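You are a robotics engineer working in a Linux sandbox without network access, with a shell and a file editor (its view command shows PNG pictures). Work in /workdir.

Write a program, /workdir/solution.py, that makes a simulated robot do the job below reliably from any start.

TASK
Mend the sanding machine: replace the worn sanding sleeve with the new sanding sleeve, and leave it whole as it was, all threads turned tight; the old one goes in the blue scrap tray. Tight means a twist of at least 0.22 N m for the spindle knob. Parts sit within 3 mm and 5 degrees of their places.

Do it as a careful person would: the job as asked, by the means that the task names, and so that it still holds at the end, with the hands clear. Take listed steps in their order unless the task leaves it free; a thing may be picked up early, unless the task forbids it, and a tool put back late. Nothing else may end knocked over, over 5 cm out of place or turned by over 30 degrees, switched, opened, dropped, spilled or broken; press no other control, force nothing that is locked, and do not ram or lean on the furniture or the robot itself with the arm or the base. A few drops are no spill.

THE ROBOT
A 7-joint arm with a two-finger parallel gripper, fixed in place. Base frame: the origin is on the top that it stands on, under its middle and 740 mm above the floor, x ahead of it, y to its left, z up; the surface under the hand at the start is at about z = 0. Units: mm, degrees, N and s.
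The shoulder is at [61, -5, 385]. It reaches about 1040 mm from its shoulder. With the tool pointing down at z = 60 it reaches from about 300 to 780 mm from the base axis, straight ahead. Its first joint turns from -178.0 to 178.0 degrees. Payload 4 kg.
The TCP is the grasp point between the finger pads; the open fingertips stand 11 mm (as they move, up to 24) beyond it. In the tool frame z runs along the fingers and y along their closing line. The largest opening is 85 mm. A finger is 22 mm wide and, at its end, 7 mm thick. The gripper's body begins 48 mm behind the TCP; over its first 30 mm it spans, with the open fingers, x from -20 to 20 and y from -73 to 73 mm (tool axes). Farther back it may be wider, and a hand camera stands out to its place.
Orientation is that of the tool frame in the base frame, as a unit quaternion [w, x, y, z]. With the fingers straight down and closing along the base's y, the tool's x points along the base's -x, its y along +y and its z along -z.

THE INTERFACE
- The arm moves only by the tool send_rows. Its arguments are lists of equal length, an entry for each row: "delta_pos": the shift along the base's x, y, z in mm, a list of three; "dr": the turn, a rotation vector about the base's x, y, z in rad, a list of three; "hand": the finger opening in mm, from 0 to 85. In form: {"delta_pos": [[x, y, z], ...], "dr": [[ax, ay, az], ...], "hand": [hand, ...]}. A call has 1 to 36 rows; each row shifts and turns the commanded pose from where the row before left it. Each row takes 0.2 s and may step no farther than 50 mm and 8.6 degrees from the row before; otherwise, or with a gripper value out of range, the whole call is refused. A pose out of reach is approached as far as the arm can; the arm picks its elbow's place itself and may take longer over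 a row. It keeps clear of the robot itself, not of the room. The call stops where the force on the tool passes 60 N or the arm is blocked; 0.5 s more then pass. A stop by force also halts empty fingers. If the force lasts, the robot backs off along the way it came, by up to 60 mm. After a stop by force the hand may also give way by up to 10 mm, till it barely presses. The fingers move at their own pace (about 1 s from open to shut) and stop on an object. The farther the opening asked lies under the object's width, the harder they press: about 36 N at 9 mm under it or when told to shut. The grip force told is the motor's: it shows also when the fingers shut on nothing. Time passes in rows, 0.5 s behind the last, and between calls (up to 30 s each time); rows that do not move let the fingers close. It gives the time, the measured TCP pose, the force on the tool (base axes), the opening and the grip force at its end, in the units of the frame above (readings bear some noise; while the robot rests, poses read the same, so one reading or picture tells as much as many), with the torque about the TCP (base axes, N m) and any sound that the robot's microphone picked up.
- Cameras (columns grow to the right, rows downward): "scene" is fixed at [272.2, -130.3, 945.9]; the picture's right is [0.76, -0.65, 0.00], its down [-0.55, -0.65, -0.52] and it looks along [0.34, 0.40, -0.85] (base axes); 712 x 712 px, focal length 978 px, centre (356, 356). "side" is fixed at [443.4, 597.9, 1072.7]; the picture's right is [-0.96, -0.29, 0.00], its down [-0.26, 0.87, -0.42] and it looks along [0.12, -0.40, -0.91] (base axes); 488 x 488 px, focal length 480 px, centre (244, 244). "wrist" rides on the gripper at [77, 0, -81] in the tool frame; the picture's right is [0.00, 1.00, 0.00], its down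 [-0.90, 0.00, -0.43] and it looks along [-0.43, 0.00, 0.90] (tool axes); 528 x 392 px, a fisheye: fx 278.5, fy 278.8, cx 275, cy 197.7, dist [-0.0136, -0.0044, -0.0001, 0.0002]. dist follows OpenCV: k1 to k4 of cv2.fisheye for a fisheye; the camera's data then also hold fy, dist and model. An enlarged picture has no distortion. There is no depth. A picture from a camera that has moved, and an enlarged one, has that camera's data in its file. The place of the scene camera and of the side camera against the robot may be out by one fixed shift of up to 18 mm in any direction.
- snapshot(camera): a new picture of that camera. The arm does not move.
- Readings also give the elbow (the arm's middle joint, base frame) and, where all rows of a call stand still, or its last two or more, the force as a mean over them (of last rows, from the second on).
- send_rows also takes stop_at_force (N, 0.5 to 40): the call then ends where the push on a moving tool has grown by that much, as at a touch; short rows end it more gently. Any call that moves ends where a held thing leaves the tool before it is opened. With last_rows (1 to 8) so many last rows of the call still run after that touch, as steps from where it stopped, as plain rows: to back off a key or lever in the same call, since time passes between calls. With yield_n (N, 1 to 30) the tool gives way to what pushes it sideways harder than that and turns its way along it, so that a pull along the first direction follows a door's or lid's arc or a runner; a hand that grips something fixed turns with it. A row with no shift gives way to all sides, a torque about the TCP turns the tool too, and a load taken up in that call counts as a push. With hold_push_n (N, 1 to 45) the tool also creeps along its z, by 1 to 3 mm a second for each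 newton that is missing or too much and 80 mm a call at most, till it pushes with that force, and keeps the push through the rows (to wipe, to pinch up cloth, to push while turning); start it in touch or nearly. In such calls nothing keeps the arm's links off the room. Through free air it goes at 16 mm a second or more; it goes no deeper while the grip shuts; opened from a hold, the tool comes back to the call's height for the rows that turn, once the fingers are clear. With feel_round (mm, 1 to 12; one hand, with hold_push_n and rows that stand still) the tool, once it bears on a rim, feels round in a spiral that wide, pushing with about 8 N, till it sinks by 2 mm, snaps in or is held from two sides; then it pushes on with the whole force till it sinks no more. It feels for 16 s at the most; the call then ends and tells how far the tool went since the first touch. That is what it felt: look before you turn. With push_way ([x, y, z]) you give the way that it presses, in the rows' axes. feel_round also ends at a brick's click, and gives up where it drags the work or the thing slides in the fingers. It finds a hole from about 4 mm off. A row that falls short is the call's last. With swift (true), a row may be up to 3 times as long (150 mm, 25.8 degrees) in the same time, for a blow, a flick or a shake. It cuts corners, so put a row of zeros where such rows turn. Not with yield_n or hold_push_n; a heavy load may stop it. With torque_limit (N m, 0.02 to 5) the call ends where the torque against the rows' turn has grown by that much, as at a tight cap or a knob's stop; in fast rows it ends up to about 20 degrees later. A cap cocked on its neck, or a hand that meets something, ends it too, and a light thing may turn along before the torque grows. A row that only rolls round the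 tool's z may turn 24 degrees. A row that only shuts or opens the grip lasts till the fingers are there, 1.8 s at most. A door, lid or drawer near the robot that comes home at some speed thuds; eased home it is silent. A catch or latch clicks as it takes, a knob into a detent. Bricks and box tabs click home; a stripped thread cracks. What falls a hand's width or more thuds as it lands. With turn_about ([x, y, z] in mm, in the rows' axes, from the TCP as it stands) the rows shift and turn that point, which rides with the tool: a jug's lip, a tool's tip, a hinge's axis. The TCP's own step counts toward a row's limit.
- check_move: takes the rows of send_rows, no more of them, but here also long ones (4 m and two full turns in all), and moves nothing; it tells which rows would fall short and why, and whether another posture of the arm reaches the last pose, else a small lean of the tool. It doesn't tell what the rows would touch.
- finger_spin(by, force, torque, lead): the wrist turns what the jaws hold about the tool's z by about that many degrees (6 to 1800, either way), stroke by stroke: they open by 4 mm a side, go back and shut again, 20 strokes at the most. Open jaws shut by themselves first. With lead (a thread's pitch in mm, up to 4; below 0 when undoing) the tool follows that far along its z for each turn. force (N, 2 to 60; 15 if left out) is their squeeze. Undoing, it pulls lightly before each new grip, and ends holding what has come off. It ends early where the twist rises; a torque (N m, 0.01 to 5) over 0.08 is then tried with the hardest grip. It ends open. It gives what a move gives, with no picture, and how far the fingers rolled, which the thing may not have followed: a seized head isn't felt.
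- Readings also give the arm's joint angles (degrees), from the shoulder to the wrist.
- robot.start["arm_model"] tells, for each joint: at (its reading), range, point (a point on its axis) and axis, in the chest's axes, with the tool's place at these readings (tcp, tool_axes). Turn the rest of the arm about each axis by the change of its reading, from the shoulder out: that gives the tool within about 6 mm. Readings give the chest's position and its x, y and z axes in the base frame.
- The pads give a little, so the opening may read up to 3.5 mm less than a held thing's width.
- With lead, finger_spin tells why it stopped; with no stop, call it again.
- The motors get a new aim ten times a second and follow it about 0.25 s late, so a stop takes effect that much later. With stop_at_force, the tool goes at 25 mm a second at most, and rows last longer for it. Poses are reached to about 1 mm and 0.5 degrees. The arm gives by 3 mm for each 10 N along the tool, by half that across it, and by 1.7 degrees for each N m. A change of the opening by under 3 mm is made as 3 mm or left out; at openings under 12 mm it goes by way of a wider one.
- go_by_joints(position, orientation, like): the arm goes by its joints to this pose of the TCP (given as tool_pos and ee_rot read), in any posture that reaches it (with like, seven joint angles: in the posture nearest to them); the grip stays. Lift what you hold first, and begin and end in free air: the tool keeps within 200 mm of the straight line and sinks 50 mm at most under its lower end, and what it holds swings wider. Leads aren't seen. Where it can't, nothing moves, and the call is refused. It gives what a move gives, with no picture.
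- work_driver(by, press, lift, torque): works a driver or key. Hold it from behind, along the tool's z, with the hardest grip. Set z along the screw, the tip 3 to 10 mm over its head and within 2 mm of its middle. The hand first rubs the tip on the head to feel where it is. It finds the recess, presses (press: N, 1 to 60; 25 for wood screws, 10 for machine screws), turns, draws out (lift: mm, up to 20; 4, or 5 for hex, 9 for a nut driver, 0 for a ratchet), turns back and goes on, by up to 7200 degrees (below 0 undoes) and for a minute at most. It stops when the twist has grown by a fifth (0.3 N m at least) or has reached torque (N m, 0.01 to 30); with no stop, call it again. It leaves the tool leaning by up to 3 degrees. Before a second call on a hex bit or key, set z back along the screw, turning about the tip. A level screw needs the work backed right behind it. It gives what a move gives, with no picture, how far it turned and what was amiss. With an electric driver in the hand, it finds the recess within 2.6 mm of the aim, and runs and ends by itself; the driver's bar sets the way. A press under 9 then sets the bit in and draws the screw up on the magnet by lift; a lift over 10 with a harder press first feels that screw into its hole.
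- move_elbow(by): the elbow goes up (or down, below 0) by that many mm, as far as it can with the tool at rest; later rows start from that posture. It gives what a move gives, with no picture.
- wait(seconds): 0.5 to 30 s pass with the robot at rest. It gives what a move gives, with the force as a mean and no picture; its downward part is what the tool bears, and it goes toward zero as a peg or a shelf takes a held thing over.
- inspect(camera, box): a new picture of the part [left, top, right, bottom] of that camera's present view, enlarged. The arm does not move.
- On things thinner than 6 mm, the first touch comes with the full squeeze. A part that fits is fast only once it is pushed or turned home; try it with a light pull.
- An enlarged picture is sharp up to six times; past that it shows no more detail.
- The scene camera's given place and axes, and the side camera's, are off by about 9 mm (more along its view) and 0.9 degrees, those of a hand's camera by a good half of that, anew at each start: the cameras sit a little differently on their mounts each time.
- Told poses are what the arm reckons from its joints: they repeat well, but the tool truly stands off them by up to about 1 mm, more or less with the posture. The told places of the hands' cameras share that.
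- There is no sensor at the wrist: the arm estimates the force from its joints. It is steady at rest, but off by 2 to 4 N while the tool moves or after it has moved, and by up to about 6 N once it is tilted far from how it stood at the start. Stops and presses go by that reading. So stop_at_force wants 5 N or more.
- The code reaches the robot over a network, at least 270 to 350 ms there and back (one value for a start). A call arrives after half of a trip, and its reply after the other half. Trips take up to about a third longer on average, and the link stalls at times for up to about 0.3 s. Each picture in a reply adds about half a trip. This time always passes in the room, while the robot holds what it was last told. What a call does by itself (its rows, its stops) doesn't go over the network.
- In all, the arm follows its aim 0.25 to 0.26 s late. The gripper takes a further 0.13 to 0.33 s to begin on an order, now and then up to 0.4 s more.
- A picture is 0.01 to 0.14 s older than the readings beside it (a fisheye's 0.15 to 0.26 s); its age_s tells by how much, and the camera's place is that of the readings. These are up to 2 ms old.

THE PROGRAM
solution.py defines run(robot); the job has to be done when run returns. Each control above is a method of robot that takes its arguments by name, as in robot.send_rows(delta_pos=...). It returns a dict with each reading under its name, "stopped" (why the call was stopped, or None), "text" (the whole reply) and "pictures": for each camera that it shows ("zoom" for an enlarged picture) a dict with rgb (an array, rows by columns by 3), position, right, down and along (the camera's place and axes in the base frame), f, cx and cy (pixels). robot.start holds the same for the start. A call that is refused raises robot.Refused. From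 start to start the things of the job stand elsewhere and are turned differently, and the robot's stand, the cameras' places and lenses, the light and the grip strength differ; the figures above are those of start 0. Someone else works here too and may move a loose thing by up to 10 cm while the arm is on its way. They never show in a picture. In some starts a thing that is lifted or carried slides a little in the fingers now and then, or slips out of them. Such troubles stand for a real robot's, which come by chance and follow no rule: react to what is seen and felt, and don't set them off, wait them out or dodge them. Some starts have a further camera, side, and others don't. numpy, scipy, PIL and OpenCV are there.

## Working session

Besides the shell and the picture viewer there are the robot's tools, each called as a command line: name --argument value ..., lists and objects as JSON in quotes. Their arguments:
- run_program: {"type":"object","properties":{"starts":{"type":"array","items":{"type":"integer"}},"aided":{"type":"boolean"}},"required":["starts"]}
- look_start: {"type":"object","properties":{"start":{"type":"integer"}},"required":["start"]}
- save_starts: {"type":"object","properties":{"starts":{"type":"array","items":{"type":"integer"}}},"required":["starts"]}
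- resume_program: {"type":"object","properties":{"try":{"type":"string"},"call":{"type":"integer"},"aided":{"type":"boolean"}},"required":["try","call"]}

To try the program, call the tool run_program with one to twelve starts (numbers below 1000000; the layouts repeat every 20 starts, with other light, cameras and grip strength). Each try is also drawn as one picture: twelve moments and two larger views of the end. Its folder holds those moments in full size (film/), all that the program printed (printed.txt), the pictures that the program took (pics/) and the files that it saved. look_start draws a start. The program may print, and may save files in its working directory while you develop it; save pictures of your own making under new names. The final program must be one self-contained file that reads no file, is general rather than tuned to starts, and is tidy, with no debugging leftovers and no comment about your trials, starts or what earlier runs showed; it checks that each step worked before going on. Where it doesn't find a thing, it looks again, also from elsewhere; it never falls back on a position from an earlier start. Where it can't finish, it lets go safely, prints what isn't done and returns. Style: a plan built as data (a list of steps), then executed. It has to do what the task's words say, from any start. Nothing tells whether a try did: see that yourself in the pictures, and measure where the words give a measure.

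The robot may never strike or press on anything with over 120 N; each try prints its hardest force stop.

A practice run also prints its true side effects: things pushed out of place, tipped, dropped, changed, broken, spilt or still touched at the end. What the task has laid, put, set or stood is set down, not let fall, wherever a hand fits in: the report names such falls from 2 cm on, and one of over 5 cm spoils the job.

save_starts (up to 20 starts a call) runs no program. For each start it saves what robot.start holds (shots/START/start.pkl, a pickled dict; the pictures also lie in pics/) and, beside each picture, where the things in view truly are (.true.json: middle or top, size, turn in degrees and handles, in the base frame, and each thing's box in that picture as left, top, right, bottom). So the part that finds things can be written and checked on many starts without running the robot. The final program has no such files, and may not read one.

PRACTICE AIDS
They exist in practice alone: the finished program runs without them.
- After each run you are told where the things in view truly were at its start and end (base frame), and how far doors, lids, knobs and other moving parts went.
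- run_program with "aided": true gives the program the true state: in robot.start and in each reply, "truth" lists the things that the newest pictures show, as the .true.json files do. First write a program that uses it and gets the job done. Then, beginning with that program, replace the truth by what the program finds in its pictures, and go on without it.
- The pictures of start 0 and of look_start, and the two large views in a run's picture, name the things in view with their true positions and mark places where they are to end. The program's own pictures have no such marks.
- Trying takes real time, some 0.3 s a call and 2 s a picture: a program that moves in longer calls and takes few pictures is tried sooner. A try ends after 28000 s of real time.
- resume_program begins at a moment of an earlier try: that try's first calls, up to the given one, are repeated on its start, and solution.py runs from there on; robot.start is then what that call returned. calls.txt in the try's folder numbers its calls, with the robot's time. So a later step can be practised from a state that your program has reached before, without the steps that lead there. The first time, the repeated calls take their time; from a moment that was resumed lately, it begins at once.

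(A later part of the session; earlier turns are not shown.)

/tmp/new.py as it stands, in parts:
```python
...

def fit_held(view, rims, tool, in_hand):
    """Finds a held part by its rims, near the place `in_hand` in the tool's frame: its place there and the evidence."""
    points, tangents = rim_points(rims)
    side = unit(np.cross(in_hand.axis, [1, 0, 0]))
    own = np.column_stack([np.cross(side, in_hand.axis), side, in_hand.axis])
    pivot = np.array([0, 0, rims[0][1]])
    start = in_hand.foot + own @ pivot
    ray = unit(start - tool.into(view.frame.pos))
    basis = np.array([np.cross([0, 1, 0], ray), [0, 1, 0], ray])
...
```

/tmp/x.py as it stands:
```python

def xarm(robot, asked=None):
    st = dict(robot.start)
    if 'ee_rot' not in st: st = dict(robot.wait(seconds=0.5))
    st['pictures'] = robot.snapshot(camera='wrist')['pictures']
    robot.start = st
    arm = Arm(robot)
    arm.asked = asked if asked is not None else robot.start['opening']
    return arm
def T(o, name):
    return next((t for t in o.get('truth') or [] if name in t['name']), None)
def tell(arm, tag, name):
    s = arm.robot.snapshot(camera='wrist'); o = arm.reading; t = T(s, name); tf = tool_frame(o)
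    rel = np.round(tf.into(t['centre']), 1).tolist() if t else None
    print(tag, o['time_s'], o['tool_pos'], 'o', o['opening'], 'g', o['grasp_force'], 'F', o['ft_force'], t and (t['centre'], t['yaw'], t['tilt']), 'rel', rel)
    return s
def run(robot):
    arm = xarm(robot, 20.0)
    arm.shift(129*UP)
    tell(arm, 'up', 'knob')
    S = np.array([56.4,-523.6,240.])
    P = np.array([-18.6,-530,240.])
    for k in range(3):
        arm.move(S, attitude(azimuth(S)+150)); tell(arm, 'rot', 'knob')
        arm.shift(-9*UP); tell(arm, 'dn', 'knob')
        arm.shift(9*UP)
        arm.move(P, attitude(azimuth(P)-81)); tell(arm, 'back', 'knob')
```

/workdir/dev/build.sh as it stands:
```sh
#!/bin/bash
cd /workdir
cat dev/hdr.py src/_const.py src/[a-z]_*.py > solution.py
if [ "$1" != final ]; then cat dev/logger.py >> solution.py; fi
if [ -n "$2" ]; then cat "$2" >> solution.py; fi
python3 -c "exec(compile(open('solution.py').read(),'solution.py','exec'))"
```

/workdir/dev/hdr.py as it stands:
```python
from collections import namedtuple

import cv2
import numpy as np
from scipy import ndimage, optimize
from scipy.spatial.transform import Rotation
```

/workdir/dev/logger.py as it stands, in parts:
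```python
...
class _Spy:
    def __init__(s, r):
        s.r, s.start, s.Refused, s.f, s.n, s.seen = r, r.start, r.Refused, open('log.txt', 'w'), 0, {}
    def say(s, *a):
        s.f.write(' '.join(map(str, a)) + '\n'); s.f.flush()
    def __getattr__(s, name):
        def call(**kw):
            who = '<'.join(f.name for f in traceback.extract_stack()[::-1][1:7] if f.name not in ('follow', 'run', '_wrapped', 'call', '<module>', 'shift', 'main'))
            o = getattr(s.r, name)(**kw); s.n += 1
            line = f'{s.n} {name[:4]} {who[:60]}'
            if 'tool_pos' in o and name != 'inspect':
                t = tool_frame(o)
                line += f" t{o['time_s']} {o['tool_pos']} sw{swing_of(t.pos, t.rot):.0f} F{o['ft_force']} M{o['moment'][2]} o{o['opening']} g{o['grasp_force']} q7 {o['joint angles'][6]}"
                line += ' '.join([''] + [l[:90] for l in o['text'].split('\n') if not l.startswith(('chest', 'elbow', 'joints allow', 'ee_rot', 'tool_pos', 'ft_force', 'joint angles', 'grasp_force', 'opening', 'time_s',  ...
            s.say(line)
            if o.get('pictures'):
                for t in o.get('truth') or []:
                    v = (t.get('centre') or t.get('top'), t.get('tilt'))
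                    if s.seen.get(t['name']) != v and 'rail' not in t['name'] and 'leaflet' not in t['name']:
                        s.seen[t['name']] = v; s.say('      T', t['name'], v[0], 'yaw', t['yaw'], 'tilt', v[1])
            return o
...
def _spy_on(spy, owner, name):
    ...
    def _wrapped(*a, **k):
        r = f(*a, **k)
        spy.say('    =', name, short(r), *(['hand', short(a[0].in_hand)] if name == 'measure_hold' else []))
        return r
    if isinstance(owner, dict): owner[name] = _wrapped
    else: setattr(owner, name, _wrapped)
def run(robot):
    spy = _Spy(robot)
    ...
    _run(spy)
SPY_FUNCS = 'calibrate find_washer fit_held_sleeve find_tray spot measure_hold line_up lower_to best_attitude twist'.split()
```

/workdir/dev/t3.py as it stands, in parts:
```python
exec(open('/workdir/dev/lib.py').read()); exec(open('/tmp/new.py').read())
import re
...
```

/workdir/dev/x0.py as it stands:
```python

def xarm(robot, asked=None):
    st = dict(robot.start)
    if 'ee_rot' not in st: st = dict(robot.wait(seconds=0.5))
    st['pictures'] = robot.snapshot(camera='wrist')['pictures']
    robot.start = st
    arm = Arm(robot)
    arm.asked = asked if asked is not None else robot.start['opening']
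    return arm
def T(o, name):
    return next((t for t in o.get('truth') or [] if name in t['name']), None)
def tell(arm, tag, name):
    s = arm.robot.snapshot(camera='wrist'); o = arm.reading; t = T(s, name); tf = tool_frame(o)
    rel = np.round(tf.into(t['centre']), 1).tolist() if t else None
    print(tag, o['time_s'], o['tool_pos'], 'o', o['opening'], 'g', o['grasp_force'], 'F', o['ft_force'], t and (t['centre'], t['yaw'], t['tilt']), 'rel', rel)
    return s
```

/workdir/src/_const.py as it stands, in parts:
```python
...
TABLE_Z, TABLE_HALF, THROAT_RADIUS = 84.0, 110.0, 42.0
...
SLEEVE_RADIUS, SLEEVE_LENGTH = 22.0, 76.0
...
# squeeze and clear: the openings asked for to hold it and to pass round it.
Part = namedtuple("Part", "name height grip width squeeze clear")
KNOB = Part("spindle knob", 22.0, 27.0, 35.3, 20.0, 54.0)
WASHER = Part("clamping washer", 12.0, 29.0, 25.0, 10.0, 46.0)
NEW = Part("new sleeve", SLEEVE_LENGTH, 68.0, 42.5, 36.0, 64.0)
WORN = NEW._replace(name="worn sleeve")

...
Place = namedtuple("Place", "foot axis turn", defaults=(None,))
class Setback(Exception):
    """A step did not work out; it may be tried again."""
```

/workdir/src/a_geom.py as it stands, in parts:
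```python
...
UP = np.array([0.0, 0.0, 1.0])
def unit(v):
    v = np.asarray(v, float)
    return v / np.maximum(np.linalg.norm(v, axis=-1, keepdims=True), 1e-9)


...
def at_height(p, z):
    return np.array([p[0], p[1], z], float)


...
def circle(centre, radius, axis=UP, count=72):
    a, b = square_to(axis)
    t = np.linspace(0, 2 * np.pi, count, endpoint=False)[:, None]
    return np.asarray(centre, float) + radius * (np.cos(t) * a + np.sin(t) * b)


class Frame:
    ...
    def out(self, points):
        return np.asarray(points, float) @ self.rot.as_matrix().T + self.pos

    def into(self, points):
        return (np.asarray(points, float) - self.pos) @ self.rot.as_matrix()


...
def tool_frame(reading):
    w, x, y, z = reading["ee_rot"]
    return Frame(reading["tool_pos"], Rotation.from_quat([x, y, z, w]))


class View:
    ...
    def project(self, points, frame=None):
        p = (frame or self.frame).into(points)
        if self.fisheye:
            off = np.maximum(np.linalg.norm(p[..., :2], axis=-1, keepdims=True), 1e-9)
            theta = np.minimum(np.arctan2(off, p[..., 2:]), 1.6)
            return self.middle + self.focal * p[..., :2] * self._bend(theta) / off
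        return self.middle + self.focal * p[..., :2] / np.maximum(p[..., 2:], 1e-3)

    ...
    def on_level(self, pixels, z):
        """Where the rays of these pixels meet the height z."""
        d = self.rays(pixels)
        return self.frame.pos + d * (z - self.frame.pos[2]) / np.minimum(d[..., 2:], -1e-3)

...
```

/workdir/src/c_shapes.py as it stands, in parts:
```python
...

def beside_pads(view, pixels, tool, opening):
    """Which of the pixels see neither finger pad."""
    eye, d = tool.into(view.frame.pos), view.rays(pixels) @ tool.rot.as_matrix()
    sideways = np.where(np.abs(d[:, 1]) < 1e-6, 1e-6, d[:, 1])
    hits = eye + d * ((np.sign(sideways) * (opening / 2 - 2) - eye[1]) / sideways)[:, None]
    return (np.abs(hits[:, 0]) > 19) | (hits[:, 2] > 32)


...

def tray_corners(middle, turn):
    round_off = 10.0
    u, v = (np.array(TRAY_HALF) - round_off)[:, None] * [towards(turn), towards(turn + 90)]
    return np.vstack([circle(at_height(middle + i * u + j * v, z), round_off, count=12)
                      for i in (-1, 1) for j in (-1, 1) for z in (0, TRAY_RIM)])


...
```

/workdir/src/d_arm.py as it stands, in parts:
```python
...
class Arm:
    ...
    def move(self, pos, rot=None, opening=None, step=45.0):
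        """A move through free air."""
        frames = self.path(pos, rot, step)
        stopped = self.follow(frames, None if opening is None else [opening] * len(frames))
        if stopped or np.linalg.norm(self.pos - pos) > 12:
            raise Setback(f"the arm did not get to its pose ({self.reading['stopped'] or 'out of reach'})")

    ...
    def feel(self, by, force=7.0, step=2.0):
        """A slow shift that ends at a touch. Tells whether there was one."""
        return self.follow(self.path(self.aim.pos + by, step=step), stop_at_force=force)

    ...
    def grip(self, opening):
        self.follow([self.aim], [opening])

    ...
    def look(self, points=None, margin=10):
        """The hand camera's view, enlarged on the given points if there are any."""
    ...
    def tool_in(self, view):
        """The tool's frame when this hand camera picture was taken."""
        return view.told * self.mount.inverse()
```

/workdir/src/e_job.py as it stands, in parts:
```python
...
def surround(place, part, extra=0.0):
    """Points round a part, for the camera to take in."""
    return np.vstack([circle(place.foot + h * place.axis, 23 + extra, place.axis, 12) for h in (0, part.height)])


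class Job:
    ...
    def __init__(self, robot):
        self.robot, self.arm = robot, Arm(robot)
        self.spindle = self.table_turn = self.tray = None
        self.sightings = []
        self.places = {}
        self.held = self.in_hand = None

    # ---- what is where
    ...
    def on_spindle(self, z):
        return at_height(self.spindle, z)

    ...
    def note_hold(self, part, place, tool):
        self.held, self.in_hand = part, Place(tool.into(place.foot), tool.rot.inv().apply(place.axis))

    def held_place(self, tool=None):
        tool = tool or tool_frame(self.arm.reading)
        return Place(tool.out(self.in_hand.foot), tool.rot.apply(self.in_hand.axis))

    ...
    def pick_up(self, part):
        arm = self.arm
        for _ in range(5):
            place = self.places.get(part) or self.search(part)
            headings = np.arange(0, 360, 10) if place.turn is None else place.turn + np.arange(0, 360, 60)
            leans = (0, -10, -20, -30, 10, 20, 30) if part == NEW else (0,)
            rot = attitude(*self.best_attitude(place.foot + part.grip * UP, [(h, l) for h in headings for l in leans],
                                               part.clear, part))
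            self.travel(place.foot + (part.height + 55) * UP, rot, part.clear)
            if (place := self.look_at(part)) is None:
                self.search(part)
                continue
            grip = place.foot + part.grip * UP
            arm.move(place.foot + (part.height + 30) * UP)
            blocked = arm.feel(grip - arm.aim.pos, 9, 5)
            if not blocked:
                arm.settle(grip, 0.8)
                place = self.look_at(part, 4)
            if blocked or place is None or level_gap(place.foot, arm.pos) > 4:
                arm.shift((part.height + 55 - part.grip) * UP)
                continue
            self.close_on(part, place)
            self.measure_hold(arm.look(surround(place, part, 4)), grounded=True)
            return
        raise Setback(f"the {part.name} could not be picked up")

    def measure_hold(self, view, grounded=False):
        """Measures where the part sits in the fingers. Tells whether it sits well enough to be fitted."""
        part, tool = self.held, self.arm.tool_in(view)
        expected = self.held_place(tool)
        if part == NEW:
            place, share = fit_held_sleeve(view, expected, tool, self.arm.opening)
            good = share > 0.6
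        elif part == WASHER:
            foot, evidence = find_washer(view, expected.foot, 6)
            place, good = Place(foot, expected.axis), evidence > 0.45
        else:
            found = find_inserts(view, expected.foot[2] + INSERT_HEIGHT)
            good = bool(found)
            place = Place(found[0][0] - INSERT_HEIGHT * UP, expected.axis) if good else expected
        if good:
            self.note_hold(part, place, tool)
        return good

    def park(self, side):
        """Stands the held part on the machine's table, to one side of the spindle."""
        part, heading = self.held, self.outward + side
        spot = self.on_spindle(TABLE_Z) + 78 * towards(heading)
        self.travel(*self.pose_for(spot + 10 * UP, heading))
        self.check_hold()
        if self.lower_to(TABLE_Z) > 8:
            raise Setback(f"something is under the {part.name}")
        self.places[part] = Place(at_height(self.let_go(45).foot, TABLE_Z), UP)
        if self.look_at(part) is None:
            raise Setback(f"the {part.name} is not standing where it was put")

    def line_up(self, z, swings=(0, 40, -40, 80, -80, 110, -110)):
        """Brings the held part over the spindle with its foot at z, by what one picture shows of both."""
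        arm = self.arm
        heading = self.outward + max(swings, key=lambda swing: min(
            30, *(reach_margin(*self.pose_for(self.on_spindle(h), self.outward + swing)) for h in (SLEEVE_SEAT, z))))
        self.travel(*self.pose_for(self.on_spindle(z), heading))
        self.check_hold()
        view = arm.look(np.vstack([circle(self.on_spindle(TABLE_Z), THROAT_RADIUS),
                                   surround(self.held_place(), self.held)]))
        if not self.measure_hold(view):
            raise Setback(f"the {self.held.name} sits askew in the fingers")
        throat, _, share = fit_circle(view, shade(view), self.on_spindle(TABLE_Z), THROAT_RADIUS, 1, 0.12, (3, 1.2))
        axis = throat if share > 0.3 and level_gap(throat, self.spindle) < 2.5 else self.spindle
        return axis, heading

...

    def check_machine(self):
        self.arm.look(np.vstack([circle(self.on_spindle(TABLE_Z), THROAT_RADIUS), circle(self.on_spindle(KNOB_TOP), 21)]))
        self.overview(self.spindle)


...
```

View /tmp/a.png

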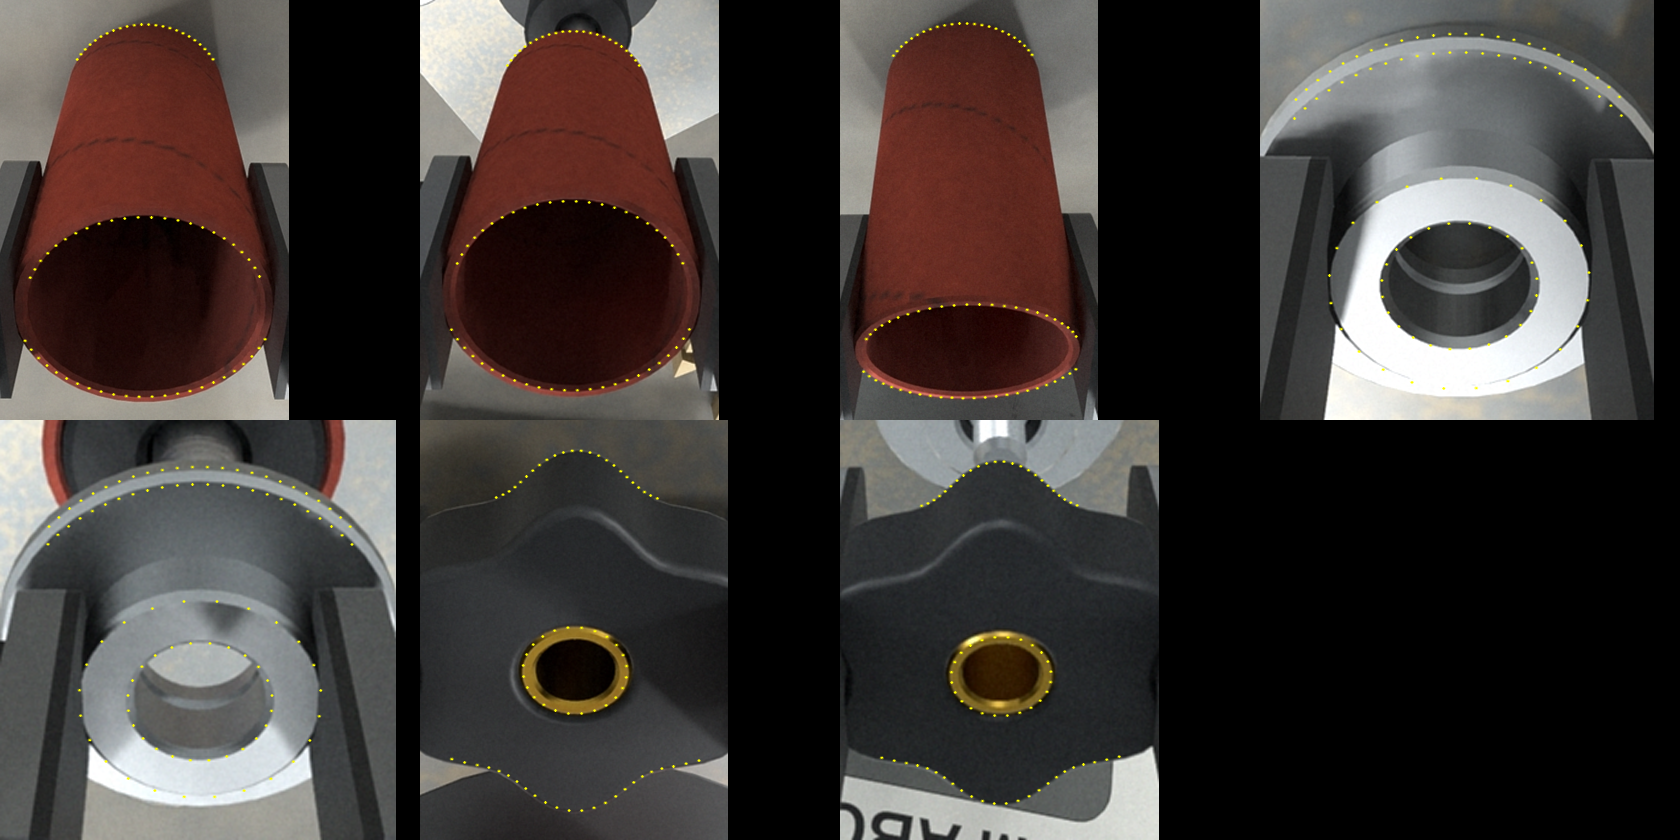

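```bash
cd /workdir && python3 - <<'E'
import re
s=open('src/c_shapes.py').read()
a=s.index('def beside_pads'); b=s.index('def tray_corners')
s=s[:a]+s[b:]
s=s.rstrip('\n')+'\n\n\n'+open('/tmp/new.py').read()+'\n\n'
open('src/c_shapes.py','w').write(s)

s=open('src/_const.py').read()
s=s.replace('''Part = namedtuple("Part", "name height grip width squeeze clear")
KNOB = Part("spindle knob", 22.0, 27.0, 35.3, 20.0, 54.0)
WASHER = Part("clamping washer", 12.0, 29.0, 25.0, 10.0, 46.0)
NEW = Part("new sleeve", SLEEVE_LENGTH, 68.0, 42.5, 36.0, 64.0)
''','''Part = namedtuple("Part", "name height grip width squeeze clear rims")
KNOB = Part("spindle knob", 22.0, 27.0, 35.3, 20.0, 54.0,
            ((5.75, 21.6, -180, 180, 0), (18.8, 20.8, 130, 230, 1.7), (18.8, 8, -35, 35, 1.7)))
WASHER = Part("clamping washer", 12.0, 29.0, 25.0, 10.0, 46.0,
              ((12.7, 11.7, -180, 180, 0), (7.6, 11.7, -180, 180, 0), (21.7, 3.7, -50, 50, 0), (22, 0.3, -50, 50, 0)))
NEW = Part("new sleeve", SLEEVE_LENGTH, 65.0, 42.0, 28.0, 64.0,
           ((20.6, 76, -70, 70, 0), (22, 76, 105, 255, 0), (20.6, 76, 105, 255, 0), (22, 0, -60, 60, 0)))
''')
open('src/_const.py','w').write(s)

s=open('src/e_job.py').read()
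a=s.index('    def measure_hold'); b=s.index('    def park(')
s=s[:a]+'''    def measure_hold(self, floor=None):
        """Measures where the part sits in the fingers. Tells whether it was seen there.

        A part that still stands on a floor shows how far the measure is out, for the later ones."""
        part = self.held
        view = self.arm.look(surround(self.held_place(), part, 6), 4)
        tool = self.arm.tool_in(view)
        seen, evidence = fit_held(view, part.rims, tool, self.in_hand)
        if evidence < 0.45:
            return False
        if floor is not None:
            top = view.on_level(view.project(tool.out(seen.foot + part.height * seen.axis)), floor + part.height)
            self.note_hold(part, Place(at_height(top, floor), UP), tool)
            self.bias = Place(self.in_hand.foot - seen.foot, self.in_hand.axis - seen.axis)
        self.in_hand = Place(seen.foot + self.bias.foot, unit(seen.axis + self.bias.axis))
        return True

'''+s[b:]
s=s.replace("self.measure_hold(arm.look(surround(place, part, 4)), grounded=True)","self.measure_hold(place.foot[2])")
s=s.replace('''        view = arm.look(np.vstack([circle(self.on_spindle(TABLE_Z), THROAT_RADIUS),
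                                   surround(self.held_place(), self.held)]))
        if not self.measure_hold(view):
            raise Setback(f"the {self.held.name} sits askew in the fingers")
''','''        if not self.measure_hold():
            raise Setback(f"the {self.held.name} sits askew in the fingers")
        view = arm.look(circle(self.on_spindle(TABLE_Z), THROAT_RADIUS), 15)
''')
s=s.replace("self.held = self.in_hand = None","self.held = self.in_hand = None\n        self.bias = Place(np.zeros(3), np.zeros(3))")
s=s.replace('''    def check_machine(self):''','''    def check_machine(self):''')
open('src/e_job.py','w').write(s)

s=open('dev/logger.py').read()
s=s.replace("            if o.get('pictures'):\n","            if 'tool_pos' in o: s.tool = tool_frame(o)\n            s.truth = o.get('truth')\n            if True:\n")
s=s.replace("s.say('      T', t['name'], v[0], 'yaw', t['yaw'], 'tilt', v[1])","s.say('      T', t['name'], v[0], 'yaw', t['yaw'], 'tilt', v[1], *(['rel', np.round(rel, 1).tolist()] if np.linalg.norm(rel := s.tool.into(v[0])) < 45 else []))")
s=s.replace("s.r, s.start,","s.tool = tool_frame(r.start); s.fits = []\n        s.r, s.start,")
s=s.replace("        r = f(*a, **k)\n","""        r = f(*a, **k)
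        if name == 'fit_held':
            v = a[0]; fr = lambda F: (F.pos, F.rot.as_rotvec())
            spy.fits.append(dict(rgb=v.rgb.astype(np.uint8), frame=fr(v.frame), focal=v.focal, middle=v.middle, tool=fr(a[2]), rims=a[1], guess=tuple(a[3]), truth=spy.truth, n=spy.n, grounded=any(f.name == 'pick_up' for f in traceback.extract_stack())))
            pickle.dump(spy.fits, open('fits.pkl', 'wb'))
""")
s=s.replace("fit_held_sleeve","fit_held")
open('dev/logger.py','w').write(s)
E
dev/build.sh
```

```text
(no output)
```

run_program --starts '[41,42,43,44,45,46]' --aided true

```text
start 41: the program ran to its end; ended at 423 s after 192 calls; force stops 0; side effects: none; picture: runs/015_start41/film.png
truly, at the start (base frame, mm): new sanding sleeve middle [338.0, 188.0, 38.0], turned -87.0 degrees; clamping washer middle [330.0, 360.0, 170.0], turned -90.0 degrees; spindle knob middle [330.0, 360.0, 187.0], turned -90.0 degrees; worn sanding sleeve middle [330.0, 360.0, 124.0], turned -90.0 degrees; bobbin scrap top [297.0, 627.0, 4.0], turned -85.0 degrees
truly, at the end (base frame, mm): rubber drum middle [298.0, 629.0, 43.0], turned -73.0 degrees; new sanding sleeve middle [331.0, 361.0, 124.0], turned -60.0 degrees; clamping washer middle [329.0, 360.0, 168.0], turned -43.0 degrees; spindle knob middle [330.0, 360.0, 186.0], turned 140.0 degrees; worn sanding sleeve middle [298.0, 629.0, 42.0], turned -73.0 degrees; bobbin scrap top [297.0, 627.0, 4.0], turned -85.0 degrees; sanding machine leaflet middle [538.0, 582.0, 133.0], turned -80.0 degrees; blue scrap tray middle [297.0, 627.0, 18.0], turned -85.0 degrees; walnut cross rail middle [300.0, 65.0, 9.0], turned 0.0 degrees; long maple rail middle [315.0, -5.0, 9.0], turned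 0.0 degrees
tighten the knob: the knob is not tight
Not done: tighten the knob; check the machine

start 42: the program ran to its end; ended at 271 s after 115 calls; force stops 0; side effects: bobbin sleeve broken; picture: runs/015_start42/film.png
truly, at the start (base frame, mm): new sanding sleeve middle [18.0, -318.0, 38.0], turned 153.0 degrees; clamping washer middle [92.0, -559.0, 170.0], turned 135.0 degrees; spindle knob middle [92.0, -559.0, 187.0], turned 135.0 degrees; worn sanding sleeve middle [92.0, -559.0, 124.0], turned 135.0 degrees; bobbin scrap top [279.0, -713.0, 4.0], turned 141.0 degrees
truly, at the end (base frame, mm): rubber drum middle [281.0, -714.0, 43.0], turned 147.0 degrees; new sanding sleeve middle [18.0, -318.0, 38.0], turned 153.0 degrees; clamping washer middle [170.0, -546.0, 90.0], turned -135.0 degrees; spindle knob middle [17.0, -571.0, 95.0], turned 130.0 degrees; worn sanding sleeve middle [281.0, -714.0, 42.0], turned 147.0 degrees; bobbin scrap top [279.0, -713.0, 4.0], turned 141.0 degrees; walnut cross rail middle [-95.0, -329.0, 9.0], turned -135.0 degrees; long maple rail middle [-155.0, -290.0, 9.0], turned -135.0 degrees; long maple rail middle [-212.0, -233.0, 9.0], turned -135.0 degrees
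fit the new sleeve: the fingers did not shut on the new sleeve
fit the new sleeve: the new sleeve could not be picked up
Not done: fit the new sleeve; fit the clamping washer; start the knob on its thread; tighten the knob; check the machine

start 43: the program ran to its end; ended at 262 s after 112 calls; force stops 0; side effects: bobbin sleeve broken; picture: runs/015_start43/film.png
truly, at the start (base frame, mm): new sanding sleeve middle [342.0, 372.0, 38.0], turned -155.0 degrees; clamping washer middle [330.0, 560.0, 170.0], turned -90.0 degrees; spindle knob middle [330.0, 560.0, 187.0], turned -90.0 degrees; worn sanding sleeve middle [330.0, 560.0, 124.0], turned -90.0 degrees; bobbin scrap top [185.0, 749.0, 4.0], turned -87.0 degrees
truly, at the end (base frame, mm): rubber drum middle [184.0, 752.0, 43.0], turned -73.0 degrees; new sanding sleeve middle [341.0, 372.0, 38.0], turned -155.0 degrees; clamping washer middle [262.0, 599.0, 90.0], turned 2.0 degrees; spindle knob middle [396.0, 519.0, 95.0], turned -90.0 degrees; worn sanding sleeve middle [184.0, 752.0, 42.0], turned -73.0 degrees; bobbin scrap top [185.0, 749.0, 4.0], turned -87.0 degrees; walnut cross rail middle [300.0, 265.0, 9.0], turned 0.0 degrees; long maple rail middle [315.0, 195.0, 9.0], turned 0.0 degrees; long maple rail middle [315.0, 115.0, 9.0], turned 0.0 degrees
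fit the new sleeve: the fingers did not shut on the new sleeve
fit the new sleeve: the new sleeve could not be picked up
Not done: fit the new sleeve; fit the clamping washer; start the knob on its thread; tighten the knob; check the machine

start 44: the program ran to its end; ended at 239 s after 97 calls; force stops 0; side effects: bobbin sleeve broken; picture: runs/015_start44/film.png
truly, at the start (base frame, mm): new sanding sleeve middle [278.0, -377.0, 38.0], turned -96.0 degrees; clamping washer middle [234.0, -629.0, 170.0], turned 135.0 degrees; spindle knob middle [234.0, -629.0, 187.0], turned 135.0 degrees; worn sanding sleeve middle [234.0, -629.0, 124.0], turned 135.0 degrees; bobbin scrap top [430.0, -742.0, 4.0], turned 129.0 degrees; walnut cross rail middle [46.0, -399.0, 9.0], turned -135.0 degrees; long maple rail middle [-14.0, -361.0, 9.0], turned -135.0 degrees; long maple rail middle [-71.0, -304.0, 9.0], turned -135.0 degrees
truly, at the end (base frame, mm): rubber drum middle [433.0, -741.0, 43.0], turned 145.0 degrees; new sanding sleeve middle [278.0, -377.0, 38.0], turned -96.0 degrees; clamping washer middle [307.0, -601.0, 90.0], turned -135.0 degrees; spindle knob middle [161.0, -656.0, 95.0], turned 81.0 degrees; worn sanding sleeve middle [433.0, -741.0, 42.0], turned 145.0 degrees; bobbin scrap top [431.0, -742.0, 4.0], turned 129.0 degrees; sanding machine leaflet middle [177.0, -880.0, 133.0], turned 133.0 degrees; blue scrap tray middle [431.0, -742.0, 18.0], turned 129.0 degrees
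fit the new sleeve: the fingers did not shut on the new sleeve
fit the new sleeve: the arm did not get to its pose (out of reach)
Not done: fit the new sleeve; fit the clamping washer; start the knob on its thread; tighten the knob; check the machine

start 45: the program ran to its end; ended at 419 s after 181 calls; force stops 0; side effects: bobbin sleeve broken; picture: runs/015_start45/film.png
truly, at the start (base frame, mm): new sanding sleeve middle [389.0, 19.0, 38.0], turned 103.0 degrees; clamping washer middle [594.0, 127.0, 170.0], turned -135.0 degrees; spindle knob middle [594.0, 127.0, 187.0], turned -135.0 degrees; worn sanding sleeve middle [594.0, 127.0, 124.0], turned -135.0 degrees; bobbin scrap top [684.0, 332.0, 4.0], turned -116.0 degrees
truly, at the end (base frame, mm): rubber drum middle [690.0, 334.0, 43.0], turned -121.0 degrees; new sanding sleeve middle [595.0, 128.0, 124.0], turned 115.0 degrees; clamping washer middle [594.0, 127.0, 168.0], turned -79.0 degrees; spindle knob middle [594.0, 127.0, 189.0], turned -96.0 degrees; worn sanding sleeve middle [690.0, 334.0, 42.0], turned -121.0 degrees; bobbin scrap top [684.0, 332.0, 4.0], turned -116.0 degrees; blue scrap tray middle [684.0, 332.0, 18.0], turned -116.0 degrees; sanding machine leaflet middle [901.0, 105.0, 133.0], turned -131.0 degrees; walnut cross rail middle [364.0, -60.0, 9.0], turned -45.0 degrees; long maple rail middle [325.0, -120.0, 9.0], turned -45.0 degrees
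tighten the knob: the knob is not tight
Not done: tighten the knob; check the machine

start 46: the program crashed; ended at 263 s after 111 calls; force stops 0; side effects: none; picture: runs/015_start46/film.png
truly, at the start (base frame, mm): new sanding sleeve middle [581.0, 10.0, 38.0], turned 0.0 degrees; clamping washer middle [665.0, 198.0, 170.0], turned -135.0 degrees; spindle knob middle [665.0, 198.0, 187.0], turned -135.0 degrees; worn sanding sleeve middle [665.0, 198.0, 124.0], turned -135.0 degrees; bobbin scrap top [732.0, 447.0, 4.0], turned -147.0 degrees; walnut cross rail middle [435.0, 11.0, 9.0], turned -45.0 degrees
truly, at the end (base frame, mm): rubber drum middle [730.0, 447.0, 43.0], turned -119.0 degrees; new sanding sleeve middle [665.0, 198.0, 124.0], turned 17.0 degrees; clamping washer middle [691.0, 282.0, 90.0], turned -44.0 degrees; spindle knob middle [684.0, 122.0, 95.0], turned 166.0 degrees; worn sanding sleeve middle [730.0, 447.0, 42.0], turned -119.0 degrees; bobbin scrap top [732.0, 448.0, 4.0], turned -147.0 degrees; sanding machine leaflet middle [960.0, 213.0, 133.0], turned -123.0 degrees; walnut cross rail middle [435.0, 11.0, 9.0], turned -45.0 degrees; blue scrap tray middle [732.0, 448.0, 18.0], turned -147.0 degrees
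fit the clamping washer: the clamping washer is not in sight
Traceback (most recent call last):
  File "solution.py", line 1301, in run
    _run(spy)
    ~~~~^^^^^
  File "solution.py", line 1233, in run
    step.action(job)
    ~~~~~~~~~~~^^^^^
  File "solution.py", line 1161, in fit_washer
    self.fit_over_spindle(WASHER, THREAD_TIP + 14, THREAD_TIP + 4, WASHER_SEAT, 9)
    ~~~~~~~~~~~~~~~~~~~~~^^^^^^^^^^^^^^^^^^^^^^^^^^^^^^^^^^^^^^^^^^^^^^^^^^^^^^^^^
  File "solution.py", line 1146, in fit_over_spindle
    self.pick_up(part)
    ~~~~~~~~~~~~^^^^^^
  File "solution.py", line 957, in pick_up
    place = self.places.get(part) or self.search(part)
                                     ~~~~~~~~~~~^^^^^^
  File "solution.py", line 903, in search
    place = self.spot(part, self.overview(point), known)
  File "solution.py", line 1281, in _wrapped
    r = f(*a, **k)
  File "solution.py", line 886, in spot
    foot, evidence = find_washer(view, near.foot, 12)
                                       ^^^^^^^^^
AttributeError: 'NoneType' object has no attribute 'foot'
```

```bash
cd /workdir && for s in 41 42 43 44 45 46; do echo == $s; grep -E "close_on|move<pull_worn" runs/015_start$s/log.txt | sed -E 's/<_run_code//; s/\[[-0-9., ]+\] sw[-0-9]+//' | cut -c1-130; done; grep -n "T " runs/015_start41/log.txt | sed -n '8,200p' | cut -c1-120 | grep -c .
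```

```text
== 41
20 send grip<close_on<unscrew_knob t34.1  F[0.8, -1.6, -0.5] M0.1 o35.2 g26.3 q7 -112.3
52 send grip<close_on<remove_washer t153.6  F[-0.2, -0.3, -1.3] M0.06 o25.5 g26.5 q7 -31.4
64 send move<pull_worn_sleeve t173.1  F[-0.1, 1.1, -1.6] M-0.22 o64.5 g0.1 q7 -50.2
68 send grip<close_on<pull_worn_sleeve t179.3  F[1.7, -0.4, -1.7] M0.14 o41.5 g26.6 q7 -51.9
69 send move<pull_worn_sleeve t182.7  F[-0.9, -0.3, -3.2] M-0.15 o41.2 g27.0 q7 -38.6
95 send grip<close_on<pick_up<fit_over_spindle<fit_new_sleeve t218.6  F[0.1, -0.7, -0.9] M0.04 o42.5 g26.9 q7 -43.5
117 send grip<close_on<pick_up<fit_over_spindle<fit_washer t248.6  F[0.7, -0.4, -0.4] M0.2 o26.0 g26.3 q7 -13.6
140 send grip<close_on<pick_up<start_knob t277.1  F[-0.2, 0.2, -1.6] M0.06 o35.2 g26.5 q7 -97.9
== 42
20 send grip<close_on<unscrew_knob t37.4  F[0.8, 0.2, -1.1] M-0.02 o35.7 g36.2 q7 -113.2
51 send grip<close_on<remove_washer t165.6  F[0.1, 0.2, -0.6] M-0.09 o24.8 g35.7 q7 -10.4
63 send move<pull_worn_sleeve t187.7  F[0.1, 0.6, -0.2] M-0.07 o64.0 g0.1 q7 -14.1
66 send grip<close_on<pull_worn_sleeve t193.1  F[2.1, 0.0, 1.1] M-0.15 o40.7 g35.5 q7 -15.3
67 send move<pull_worn_sleeve t196.6  F[0.2, 1.9, -2.4] M-0.06 o40.7 g35.9 q7 -10.4
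85 send grip<close_on<pick_up<fit_over_spindle<fit_new_sleeve t225.7  F[0.9, -0.6, 1.0] M-0.13 o38.0 g33.5 q7 -15.8 heard: crack
86 send grip<close_on<pick_up<fit_over_spindle<fit_new_sleeve t227.4  F[1.5, -0.5, -1.0] M-0.11 o64.0 g0.1 q7 -15.9
== 43
20 send grip<close_on<unscrew_knob t38.5  F[-0.7, 0.7, 1.6] M0.11 o35.6 g44.4 q7 -134.1
50 send grip<close_on<remove_washer t166.2  F[-1.1, 1.0, -0.5] M0.02 o25.1 g44.5 q7 -21.3
62 send move<pull_worn_sleeve t186.7  F[-1.0, 0.6, 0.8] M-0.06 o64.0 g0.0 q7 -40.2
65 send grip<close_on<pull_worn_sleeve t192.2  F[-0.6, 0.7, 1.8] M0.02 o40.9 g44.9 q7 -43.7
66 send move<pull_worn_sleeve t195.8  F[-0.1, 0.5, -1.1] M0.03 o40.9 g45.3 q7 -32.0
82 send grip<close_on<pick_up<fit_over_spindle<fit_new_sleeve t220.3  F[-2.0, -0.3, 3.5] M0.1 o36.3 g35.1 q7 -28.8 heard: crack
83 send grip<close_on<pick_up<fit_over_spindle<fit_new_sleeve t222.2  F[-0.9, 0.1, 1.4] M0.27 o64.4 g0.1 q7 -28.8
== 44
21 send grip<close_on<unscrew_knob t38.0  F[0.0, 1.7, 0.3] M-0.01 o35.5 g39.6 q7 -78.0
50 send grip<close_on<remove_washer t165.1  F[-2.4, 1.6, -0.3] M-0.1 o25.6 g39.6 q7 -11.0
62 send move<pull_worn_sleeve t184.9  F[-0.3, 0.9, -0.7] M-0.02 o64.3 g0.0 q7 -25.4
65 send grip<close_on<pull_worn_sleeve t190.1  F[-3.2, 0.6, 0.5] M0.04 o41.3 g39.6 q7 -27.7
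66 send move<pull_worn_sleeve t193.5  F[-1.6, 1.0, -1.8] M-0.08 o41.3 g40.0 q7 -19.1
84 send grip<close_on<pick_up<fit_over_spindle<fit_new_sleeve t219.9  F[-1.7, 0.9, 0.7] M-0.06 o38.7 g39.2 q7 -29.4 heard: crack
85 send grip<close_on<pick_up<fit_over_spindle<fit_new_sleeve t221.5  F[-0.9, 2.1, -0.4] M-0.09 o64.3 g0.1 q7 -29.4
== 45
20 send grip<close_on<unscrew_knob t38.2  F[3.7, -0.8, 0.9] M-0.04 o35.3 g37.5 q7 -123.1
52 send grip<close_on<remove_washer t165.8  F[0.4, -0.9, 1.3] M-0.14 o24.7 g38.0 q7 -18.1
64 send move<pull_worn_sleeve t188.0  F[1.1, -0.3, 0.8] M0.09 o63.8 g0.1 q7 -26.9
70 send grip<close_on<pull_worn_sleeve t198.6  F[2.1, 0.6, -0.3] M0.02 o40.7 g37.2 q7 -28.5
71 send move<pull_worn_sleeve t202.1  F[1.2, -0.5, -1.8] M0.13 o40.7 g37.8 q7 -22.3
89 send grip<close_on<pick_up<fit_over_spindle<fit_new_sleeve t230.4  F[2.4, 0.7, 1.3] M0.17 o39.5 g37.4 q7 -25.4
110 send grip<close_on<pick_up<fit_over_spindle<fit_washer t262.7  F[2.8, 0.1, 0.0] M-0.08 o25.8 g37.9 q7 6.7
134 send grip<close_on<pick_up<start_knob t295.7  F[0.8, -0.1, 0.2] M0.13 o35.7 g38.3 q7 -82.1
== 46
20 send grip<close_on<unscrew_knob t38.5  F[2.5, 0.1, 0.2] M0.1 o35.2 g36.8 q7 -85.5
50 send grip<close_on<remove_washer t166.2  F[1.7, -0.7, 0.0] M0.1 o25.6 g36.6 q7 -15.9
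62 send move<pull_worn_sleeve t187.0  F[1.5, 1.9, -0.6] M0.01 o64.4 g0.1 q7 -29.4
67 send grip<close_on<pull_worn_sleeve t194.7  F[-0.1, 1.5, 0.0] M0.22 o41.2 g36.9 q7 -31.6
68 send move<pull_worn_sleeve t198.1  F[0.8, 1.6, -2.9] M-0.05 o41.2 g36.8 q7 -22.9
89 send grip<close_on<pick_up<fit_over_spindle<fit_new_sleeve t228.7  F[0.7, 0.5, 1.2] M0.11 o40.4 g37.2 q7 -18.0
59
```

```bash
cd /workdir && cut -c1-190 runs/015_start41/log.txt | sed -n '/pick_up<start_knob/,$p' | grep -v settle | sed -E 's/stopped in row ([0-9]+): the/STOP\1/' | head -90
```

```text
133 send move<travel<pick_up<start_knob t269.5 [390.0, 308.4, 233.5] sw-80 F[0.5, -0.4, -1.5] M0.16 o54.0 g0.1 q7 -94.2
134 send move<travel<pick_up<start_knob t270.7 [389.9, 308.3, 161.7] sw-79 F[0.9, -0.4, -0.7] M0.23 o54.0 g0.0 q7 -95.9
135 insp look<look_at<pick_up<start_knob
    = spot [[389.04, 308.35, 84.0], [0.0, 0.0, 1.0], 19.0]
136 send move<pick_up<start_knob t272.2 [390.3, 309.3, 136.5] sw-79 F[0.2, -1.1, -1.7] M0.17 o54.0 g0.1 q7 -97.4
137 send feel<pick_up<start_knob t274.0 [389.8, 309.0, 111.5] sw-79 F[0.4, -0.7, -1.4] M0.06 o54.0 g0.1 q7 -97.9
139 insp look<look_at<pick_up<start_knob
    = spot [[388.77, 308.8, 84.0], [0.0, 0.0, 1.0], 21.5]
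140 send grip<close_on<pick_up<start_knob t277.1 [389.6, 308.5, 111.2] sw-79 F[-0.2, 0.2, -1.6] M0.06 o35.2 g26.5 q7 -97.9
      T spindle knob [389.0, 309.0, 95.0] yaw -101.0 tilt 0 rel [-0.8, 0.0, 16.2]
141 insp look<measure_hold<pick_up<start_knob
    = fit_held [[[-6.46, 0.19, 31.51], [0.05, 0.0, -1.0], None], 0.67]
    = measure_hold True hand [[-1.26, 0.25, 27.21], [-0.0, -0.0, -1.0], None]
142 send move<rise_to<travel<line_up t279.2 [389.2, 308.4, 241.7] sw-79 F[0.4, 0.3, -1.3] M0.02 o35.2 g26.7 q7 -94.2
      T spindle knob [389.0, 309.0, 225.0] yaw -101.0 tilt 0 rel [-0.5, -0.3, 16.7]
143 send move<travel<line_up<start_knob t285.8 [331.1, 360.9, 241.3] sw150 F[-0.5, -0.9, -1.5] M-0.09 o35.2 g26.5 q7 96.6
      T spindle knob [331.0, 361.0, 225.0] yaw 137.0 tilt 0 rel [0.0, 0.1, 16.3]
144 send move<travel<line_up<start_knob t286.8 [331.5, 360.8, 231.2] sw150 F[0.1, -0.6, -1.2] M0.11 o35.2 g26.5 q7 96.0
      T spindle knob [331.0, 361.0, 215.0] yaw 137.0 tilt 0 rel [0.4, 0.3, 16.2]
145 insp look<measure_hold<line_up<start_knob
    = fit_held [[[-6.9, 0.2, 31.91], [0.05, 0.0, -1.0], None], 0.86]
    = measure_hold True hand [[-1.7, 0.26, 27.61], [0.0, 0.0, -1.0], None]
146 insp look<line_up<start_knob
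    = line_up [[330.24, 360.6, 84.0], 197.49]
147 send move<centre_at<start_knob t289.0 [330.7, 360.6, 221.3] sw150 F[0.1, 0.1, -0.1] M0.09 o35.2 g26.8 q7 95.3
      T spindle knob [331.0, 361.0, 205.0] yaw 137.0 tilt 0 rel [-0.5, 0.3, 16.3]
      T spindle knob [330.0, 360.0, 205.0] yaw 137.0 tilt 0 rel [0.1, -0.4, 16.1]
      T spindle knob [329.0, 360.0, 205.0] yaw 137.0 tilt 0 rel [-0.3, -0.1, 16.0]
150 send feel<lower_to<start_knob t293.5 [329.8, 360.1, 210.7] sw150 F[-0.1, -1.4, -0.1] M0.02 o35.2 g27.1 q7 94.0 STOP8 force on the tool changed by as much as was asked; th
      T spindle knob [330.0, 360.0, 194.0] yaw 137.0 tilt 0 rel [-0.2, -0.2, 16.7]
    = lower_to -0.91
151 send start_knob t294.5 [329.8, 360.1, 210.6] sw150 F[1.3, -1.1, 3.4] M0.04 o35.2 g26.9 q7 93.9
152 send start_knob<_run_code t299.9 [329.9, 359.7, 209.7] sw-150 F[0.2, -3.1, 6.7] M0.21 o35.2 g27.1 q7 -105.5
      T spindle knob [330.0, 360.0, 193.0] yaw -163.0 tilt 0 rel [-0.3, -0.0, 16.7]
153 send start_knob t300.9 [329.9, 359.8, 209.8] sw-150 F[3.1, 0.9, -9.2] M0.19 o35.2 g26.9 q7 -105.7
154 send start_knob t301.9 [329.9, 359.8, 209.8] sw-150 F[2.5, 0.1, -0.7] M0.17 o35.2 g27.0 q7 -105.7
155 send regrip<tighten_knob t309.4 [329.1, 359.8, 209.2] sw150 F[-0.1, 0.5, -0.8] M0.04 o35.2 g26.9 q7 94.9
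156 send tighten_knob<_run_code t316.7 [329.5, 358.9, 208.3] sw-150 F[3.6, -2.5, -1.8] M0.1 o35.2 g26.7 q7 -108.5
      T spindle knob [330.0, 360.0, 192.0] yaw -103.0 tilt 0 rel [-1.3, -0.2, 16.3]
157 send regrip<tighten_knob t324.0 [329.1, 360.1, 207.9] sw150 F[0.9, -0.4, -0.1] M0.12 o35.2 g26.8 q7 96.8
158 send tighten_knob<_run_code t328.8 [329.6, 359.1, 207.3] sw-150 F[2.0, -2.8, -1.0] M0.18 o35.2 g26.4 q7 -108.2
      T spindle knob [330.0, 360.0, 191.0] yaw -43.0 tilt 0 rel [-1.0, -0.1, 16.3]
159 send regrip<tighten_knob t335.6 [329.1, 360.0, 207.4] sw150 F[0.6, -2.1, -1.5] M0.1 o35.5 g27.3 q7 95.5
160 send tighten_knob<_run_code t340.3 [329.8, 359.2, 206.6] sw-150 F[2.1, -2.9, 1.6] M0.15 o35.2 g26.3 q7 -106.0
      T spindle knob [330.0, 360.0, 190.0] yaw 17.0 tilt 0 rel [-0.9, 0.0, 16.6]
161 send regrip<tighten_knob t347.3 [328.7, 359.9, 205.5] sw150 F[0.4, -2.6, -1.5] M0.0 o35.2 g26.3 q7 97.2
162 send tighten_knob<_run_code t353.3 [329.6, 358.8, 204.7] sw-150 F[3.1, -4.4, -2.1] M0.25 o35.2 g26.5 q7 -104.7
      T spindle knob [330.0, 360.0, 189.0] yaw 77.0 tilt 0 rel [-1.3, -0.1, 15.7]
163 send regrip<tighten_knob t360.5 [328.8, 359.8, 204.5] sw150 F[0.3, -0.4, -1.5] M0.16 o35.5 g27.0 q7 93.2
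164 send tighten_knob<_run_code t365.2 [329.7, 359.0, 203.6] sw-150 F[3.0, -2.7, 0.9] M0.02 o35.2 g26.9 q7 -104.8
      T spindle knob [330.0, 360.0, 188.0] yaw 137.0 tilt 0 rel [-1.1, -0.0, 15.6]
165 send regrip<tighten_knob t372.5 [329.2, 359.9, 203.2] sw150 F[0.5, -0.6, -0.8] M0.07 o35.5 g26.7 q7 93.2
166 send tighten_knob<_run_code t377.2 [329.6, 359.1, 202.5] sw-150 F[2.8, -2.8, -0.8] M-0.13 o35.2 g27.1 q7 -104.8
      T spindle knob [330.0, 360.0, 187.0] yaw -163.0 tilt 0 rel [-1.0, -0.1, 15.5]
167 send regrip<tighten_knob t384.3 [328.3, 359.8, 201.7] sw150 F[0.7, -1.4, -0.7] M0.12 o35.2 g26.6 q7 97.4
168 send tighten_knob<_run_code t389.1 [329.5, 358.8, 200.9] sw-151 F[-0.5, -5.1, -2.3] M0.15 o35.2 g26.8 q7 -107.7
      T spindle knob [330.0, 360.0, 186.0] yaw -103.0 tilt 0 rel [-1.3, -0.2, 14.9]
169 send regrip<tighten_knob t396.4 [329.0, 359.8, 200.7] sw150 F[1.0, -0.2, 0.0] M-0.1 o35.5 g26.5 q7 93.7
170 send tighten_knob<_run_code t398.5 [329.3, 360.9, 200.3] sw88 F[0.8, -0.7, -1.4] M0.16 o35.2 g26.3 q7 60.4 STOP3 torque grew by the amount asked; the commanded pose is no
171 send tighten_knob<_run_code t399.5 [329.4, 360.9, 200.3] sw85 F[-0.6, 0.2, -0.6] M0.12 o35.2 g27.1 q7 57.3
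172 send tighten_knob<_run_code t400.5 [329.4, 360.9, 200.3] sw81 F[0.8, -0.5, -1.3] M0.11 o35.2 g27.2 q7 54.1
173 send tighten_knob<_run_code t401.5 [329.5, 361.0, 200.3] sw76 F[0.1, -0.1, -0.4] M0.0 o35.2 g26.9 q7 50.8
174 send tighten_knob<_run_code t402.5 [329.6, 361.0, 200.3] sw72 F[1.2, 0.3, -1.2] M0.14 o35.2 g27.0 q7 47.6
175 send tighten_knob<_run_code t403.5 [329.6, 361.1, 200.2] sw69 F[0.7, -0.4, -1.1] M0.14 o35.2 g26.6 q7 44.4
176 send tighten_knob<_run_code t404.5 [329.7, 361.1, 200.2] sw65 F[0.3, -0.1, -1.3] M0.1 o35.2 g26.8 q7 41.2
177 send tighten_knob<_run_code t405.5 [329.8, 361.1, 200.2] sw61 F[0.8, -0.1, -1.7] M0.15 o35.2 g26.9 q7 38.0
178 send tighten_knob<_run_code t406.5 [329.7, 361.2, 200.2] sw57 F[-0.2, -0.8, -1.1] M0.03 o35.2 g26.4 q7 34.8
179 send tighten_knob<_run_code t407.5 [329.7, 361.2, 200.2] sw52 F[2.2, 0.1, -0.3] M0.01 o35.2 g27.1 q7 31.4
180 send tighten_knob<_run_code t408.6 [329.8, 361.2, 200.2] sw48 F[3.0, -1.0, -1.1] M-0.03 o35.2 g26.9 q7 28.2
181 send tighten_knob<_run_code t409.6 [329.9, 361.2, 200.2] sw44 F[2.9, 0.4, -2.4] M0.04 o35.2 g26.9 q7 24.8
182 send tighten_knob<_run_code t410.6 [329.9, 361.2, 200.1] sw40 F[3.2, -0.1, -1.0] M0.06 o35.2 g26.9 q7 21.7
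183 send tighten_knob<_run_code t411.6 [330.0, 361.2, 200.1] sw37 F[3.6, 0.6, -2.1] M0.09 o35.2 g26.9 q7 18.6
184 send tighten_knob<_run_code t412.6 [330.1, 361.2, 200.1] sw32 F[3.5, -0.5, -1.8] M0.09 o35.2 g26.7 q7 15.3
185 wait twist<tighten_knob t413.9 [330.1, 361.2, 200.1] sw32 F[3.4, -0.5, -1.7] M0.08 o35.2 g27.1 q7 15.3
186 wait twist<tighten_knob t415.2 [330.1, 361.2, 200.1] sw32 F[3.4, -0.5, -1.7] M0.08 o35.2 g26.8 q7 15.3
187 wait twist<tighten_knob t416.5 [330.1, 361.2, 200.1] sw32 F[3.6, -0.5, -1.6] M0.07 o35.2 g26.7 q7 15.3
    = twist 0.08
188 send grip<tighten_knob t418.1 [329.2, 360.9, 200.2] sw32 F[0.1, -1.4, -0.9] M0.05 o54.5 g0.1 q7 15.2
189 wait twist<tighten_knob t419.4 [329.2, 360.8, 200.1] sw32 F[0.1, -1.3, -1.1] M0.05 o54.5 g0.0 q7 15.2
190 wait twist<tighten_knob t420.7 [329.2, 360.8, 200.1] sw32 F[0.1, -1.5, -1.1] M0.05 o54.5 g0.0 q7 15.2
191 wait twist<tighten_knob t421.9 [329.2, 360.8, 200.1] sw32 F[0.0, -1.3, -1.2] M0.05 o54.5 g0.1 q7 15.2
192 wait twist<tighten_knob t423.3 [329.2, 360.9, 200.1] sw32 F[0.2, -1.4, -1.2] M0.05 o54.5 g0.2 q7 15.2
    = twist 0.05
!! tighten the knob: the knob is not tight
!! Not done: tighten the knob; check the machine
```

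```bash
cd /workdir && cat dev/x0.py > /tmp/x.py; cat >> /tmp/x.py <<'E'
def run(robot):
    arm = xarm(robot, 64.0)
    for ask in (42, 41, 40, 39, 38, 37, 36, 35, 34):
        arm.grip(ask); g = arm.reading['grasp_force'], arm.opening
        arm.move(arm.aim.pos + 40*UP, step=10)
        s = robot.snapshot(camera='wrist')
        print(ask, g, arm.reading['grasp_force'], arm.opening, [(t['name'][:6], t['centre'][2], t['tilt']) for t in s['truth'] if 'drum' in t['name'] or 'worn' in t['name']])
        arm.feel(-40*UP, 12, 5); arm.grip(64)
E
dev/build.sh final /tmp/x.py
```

```text
(no output)
```

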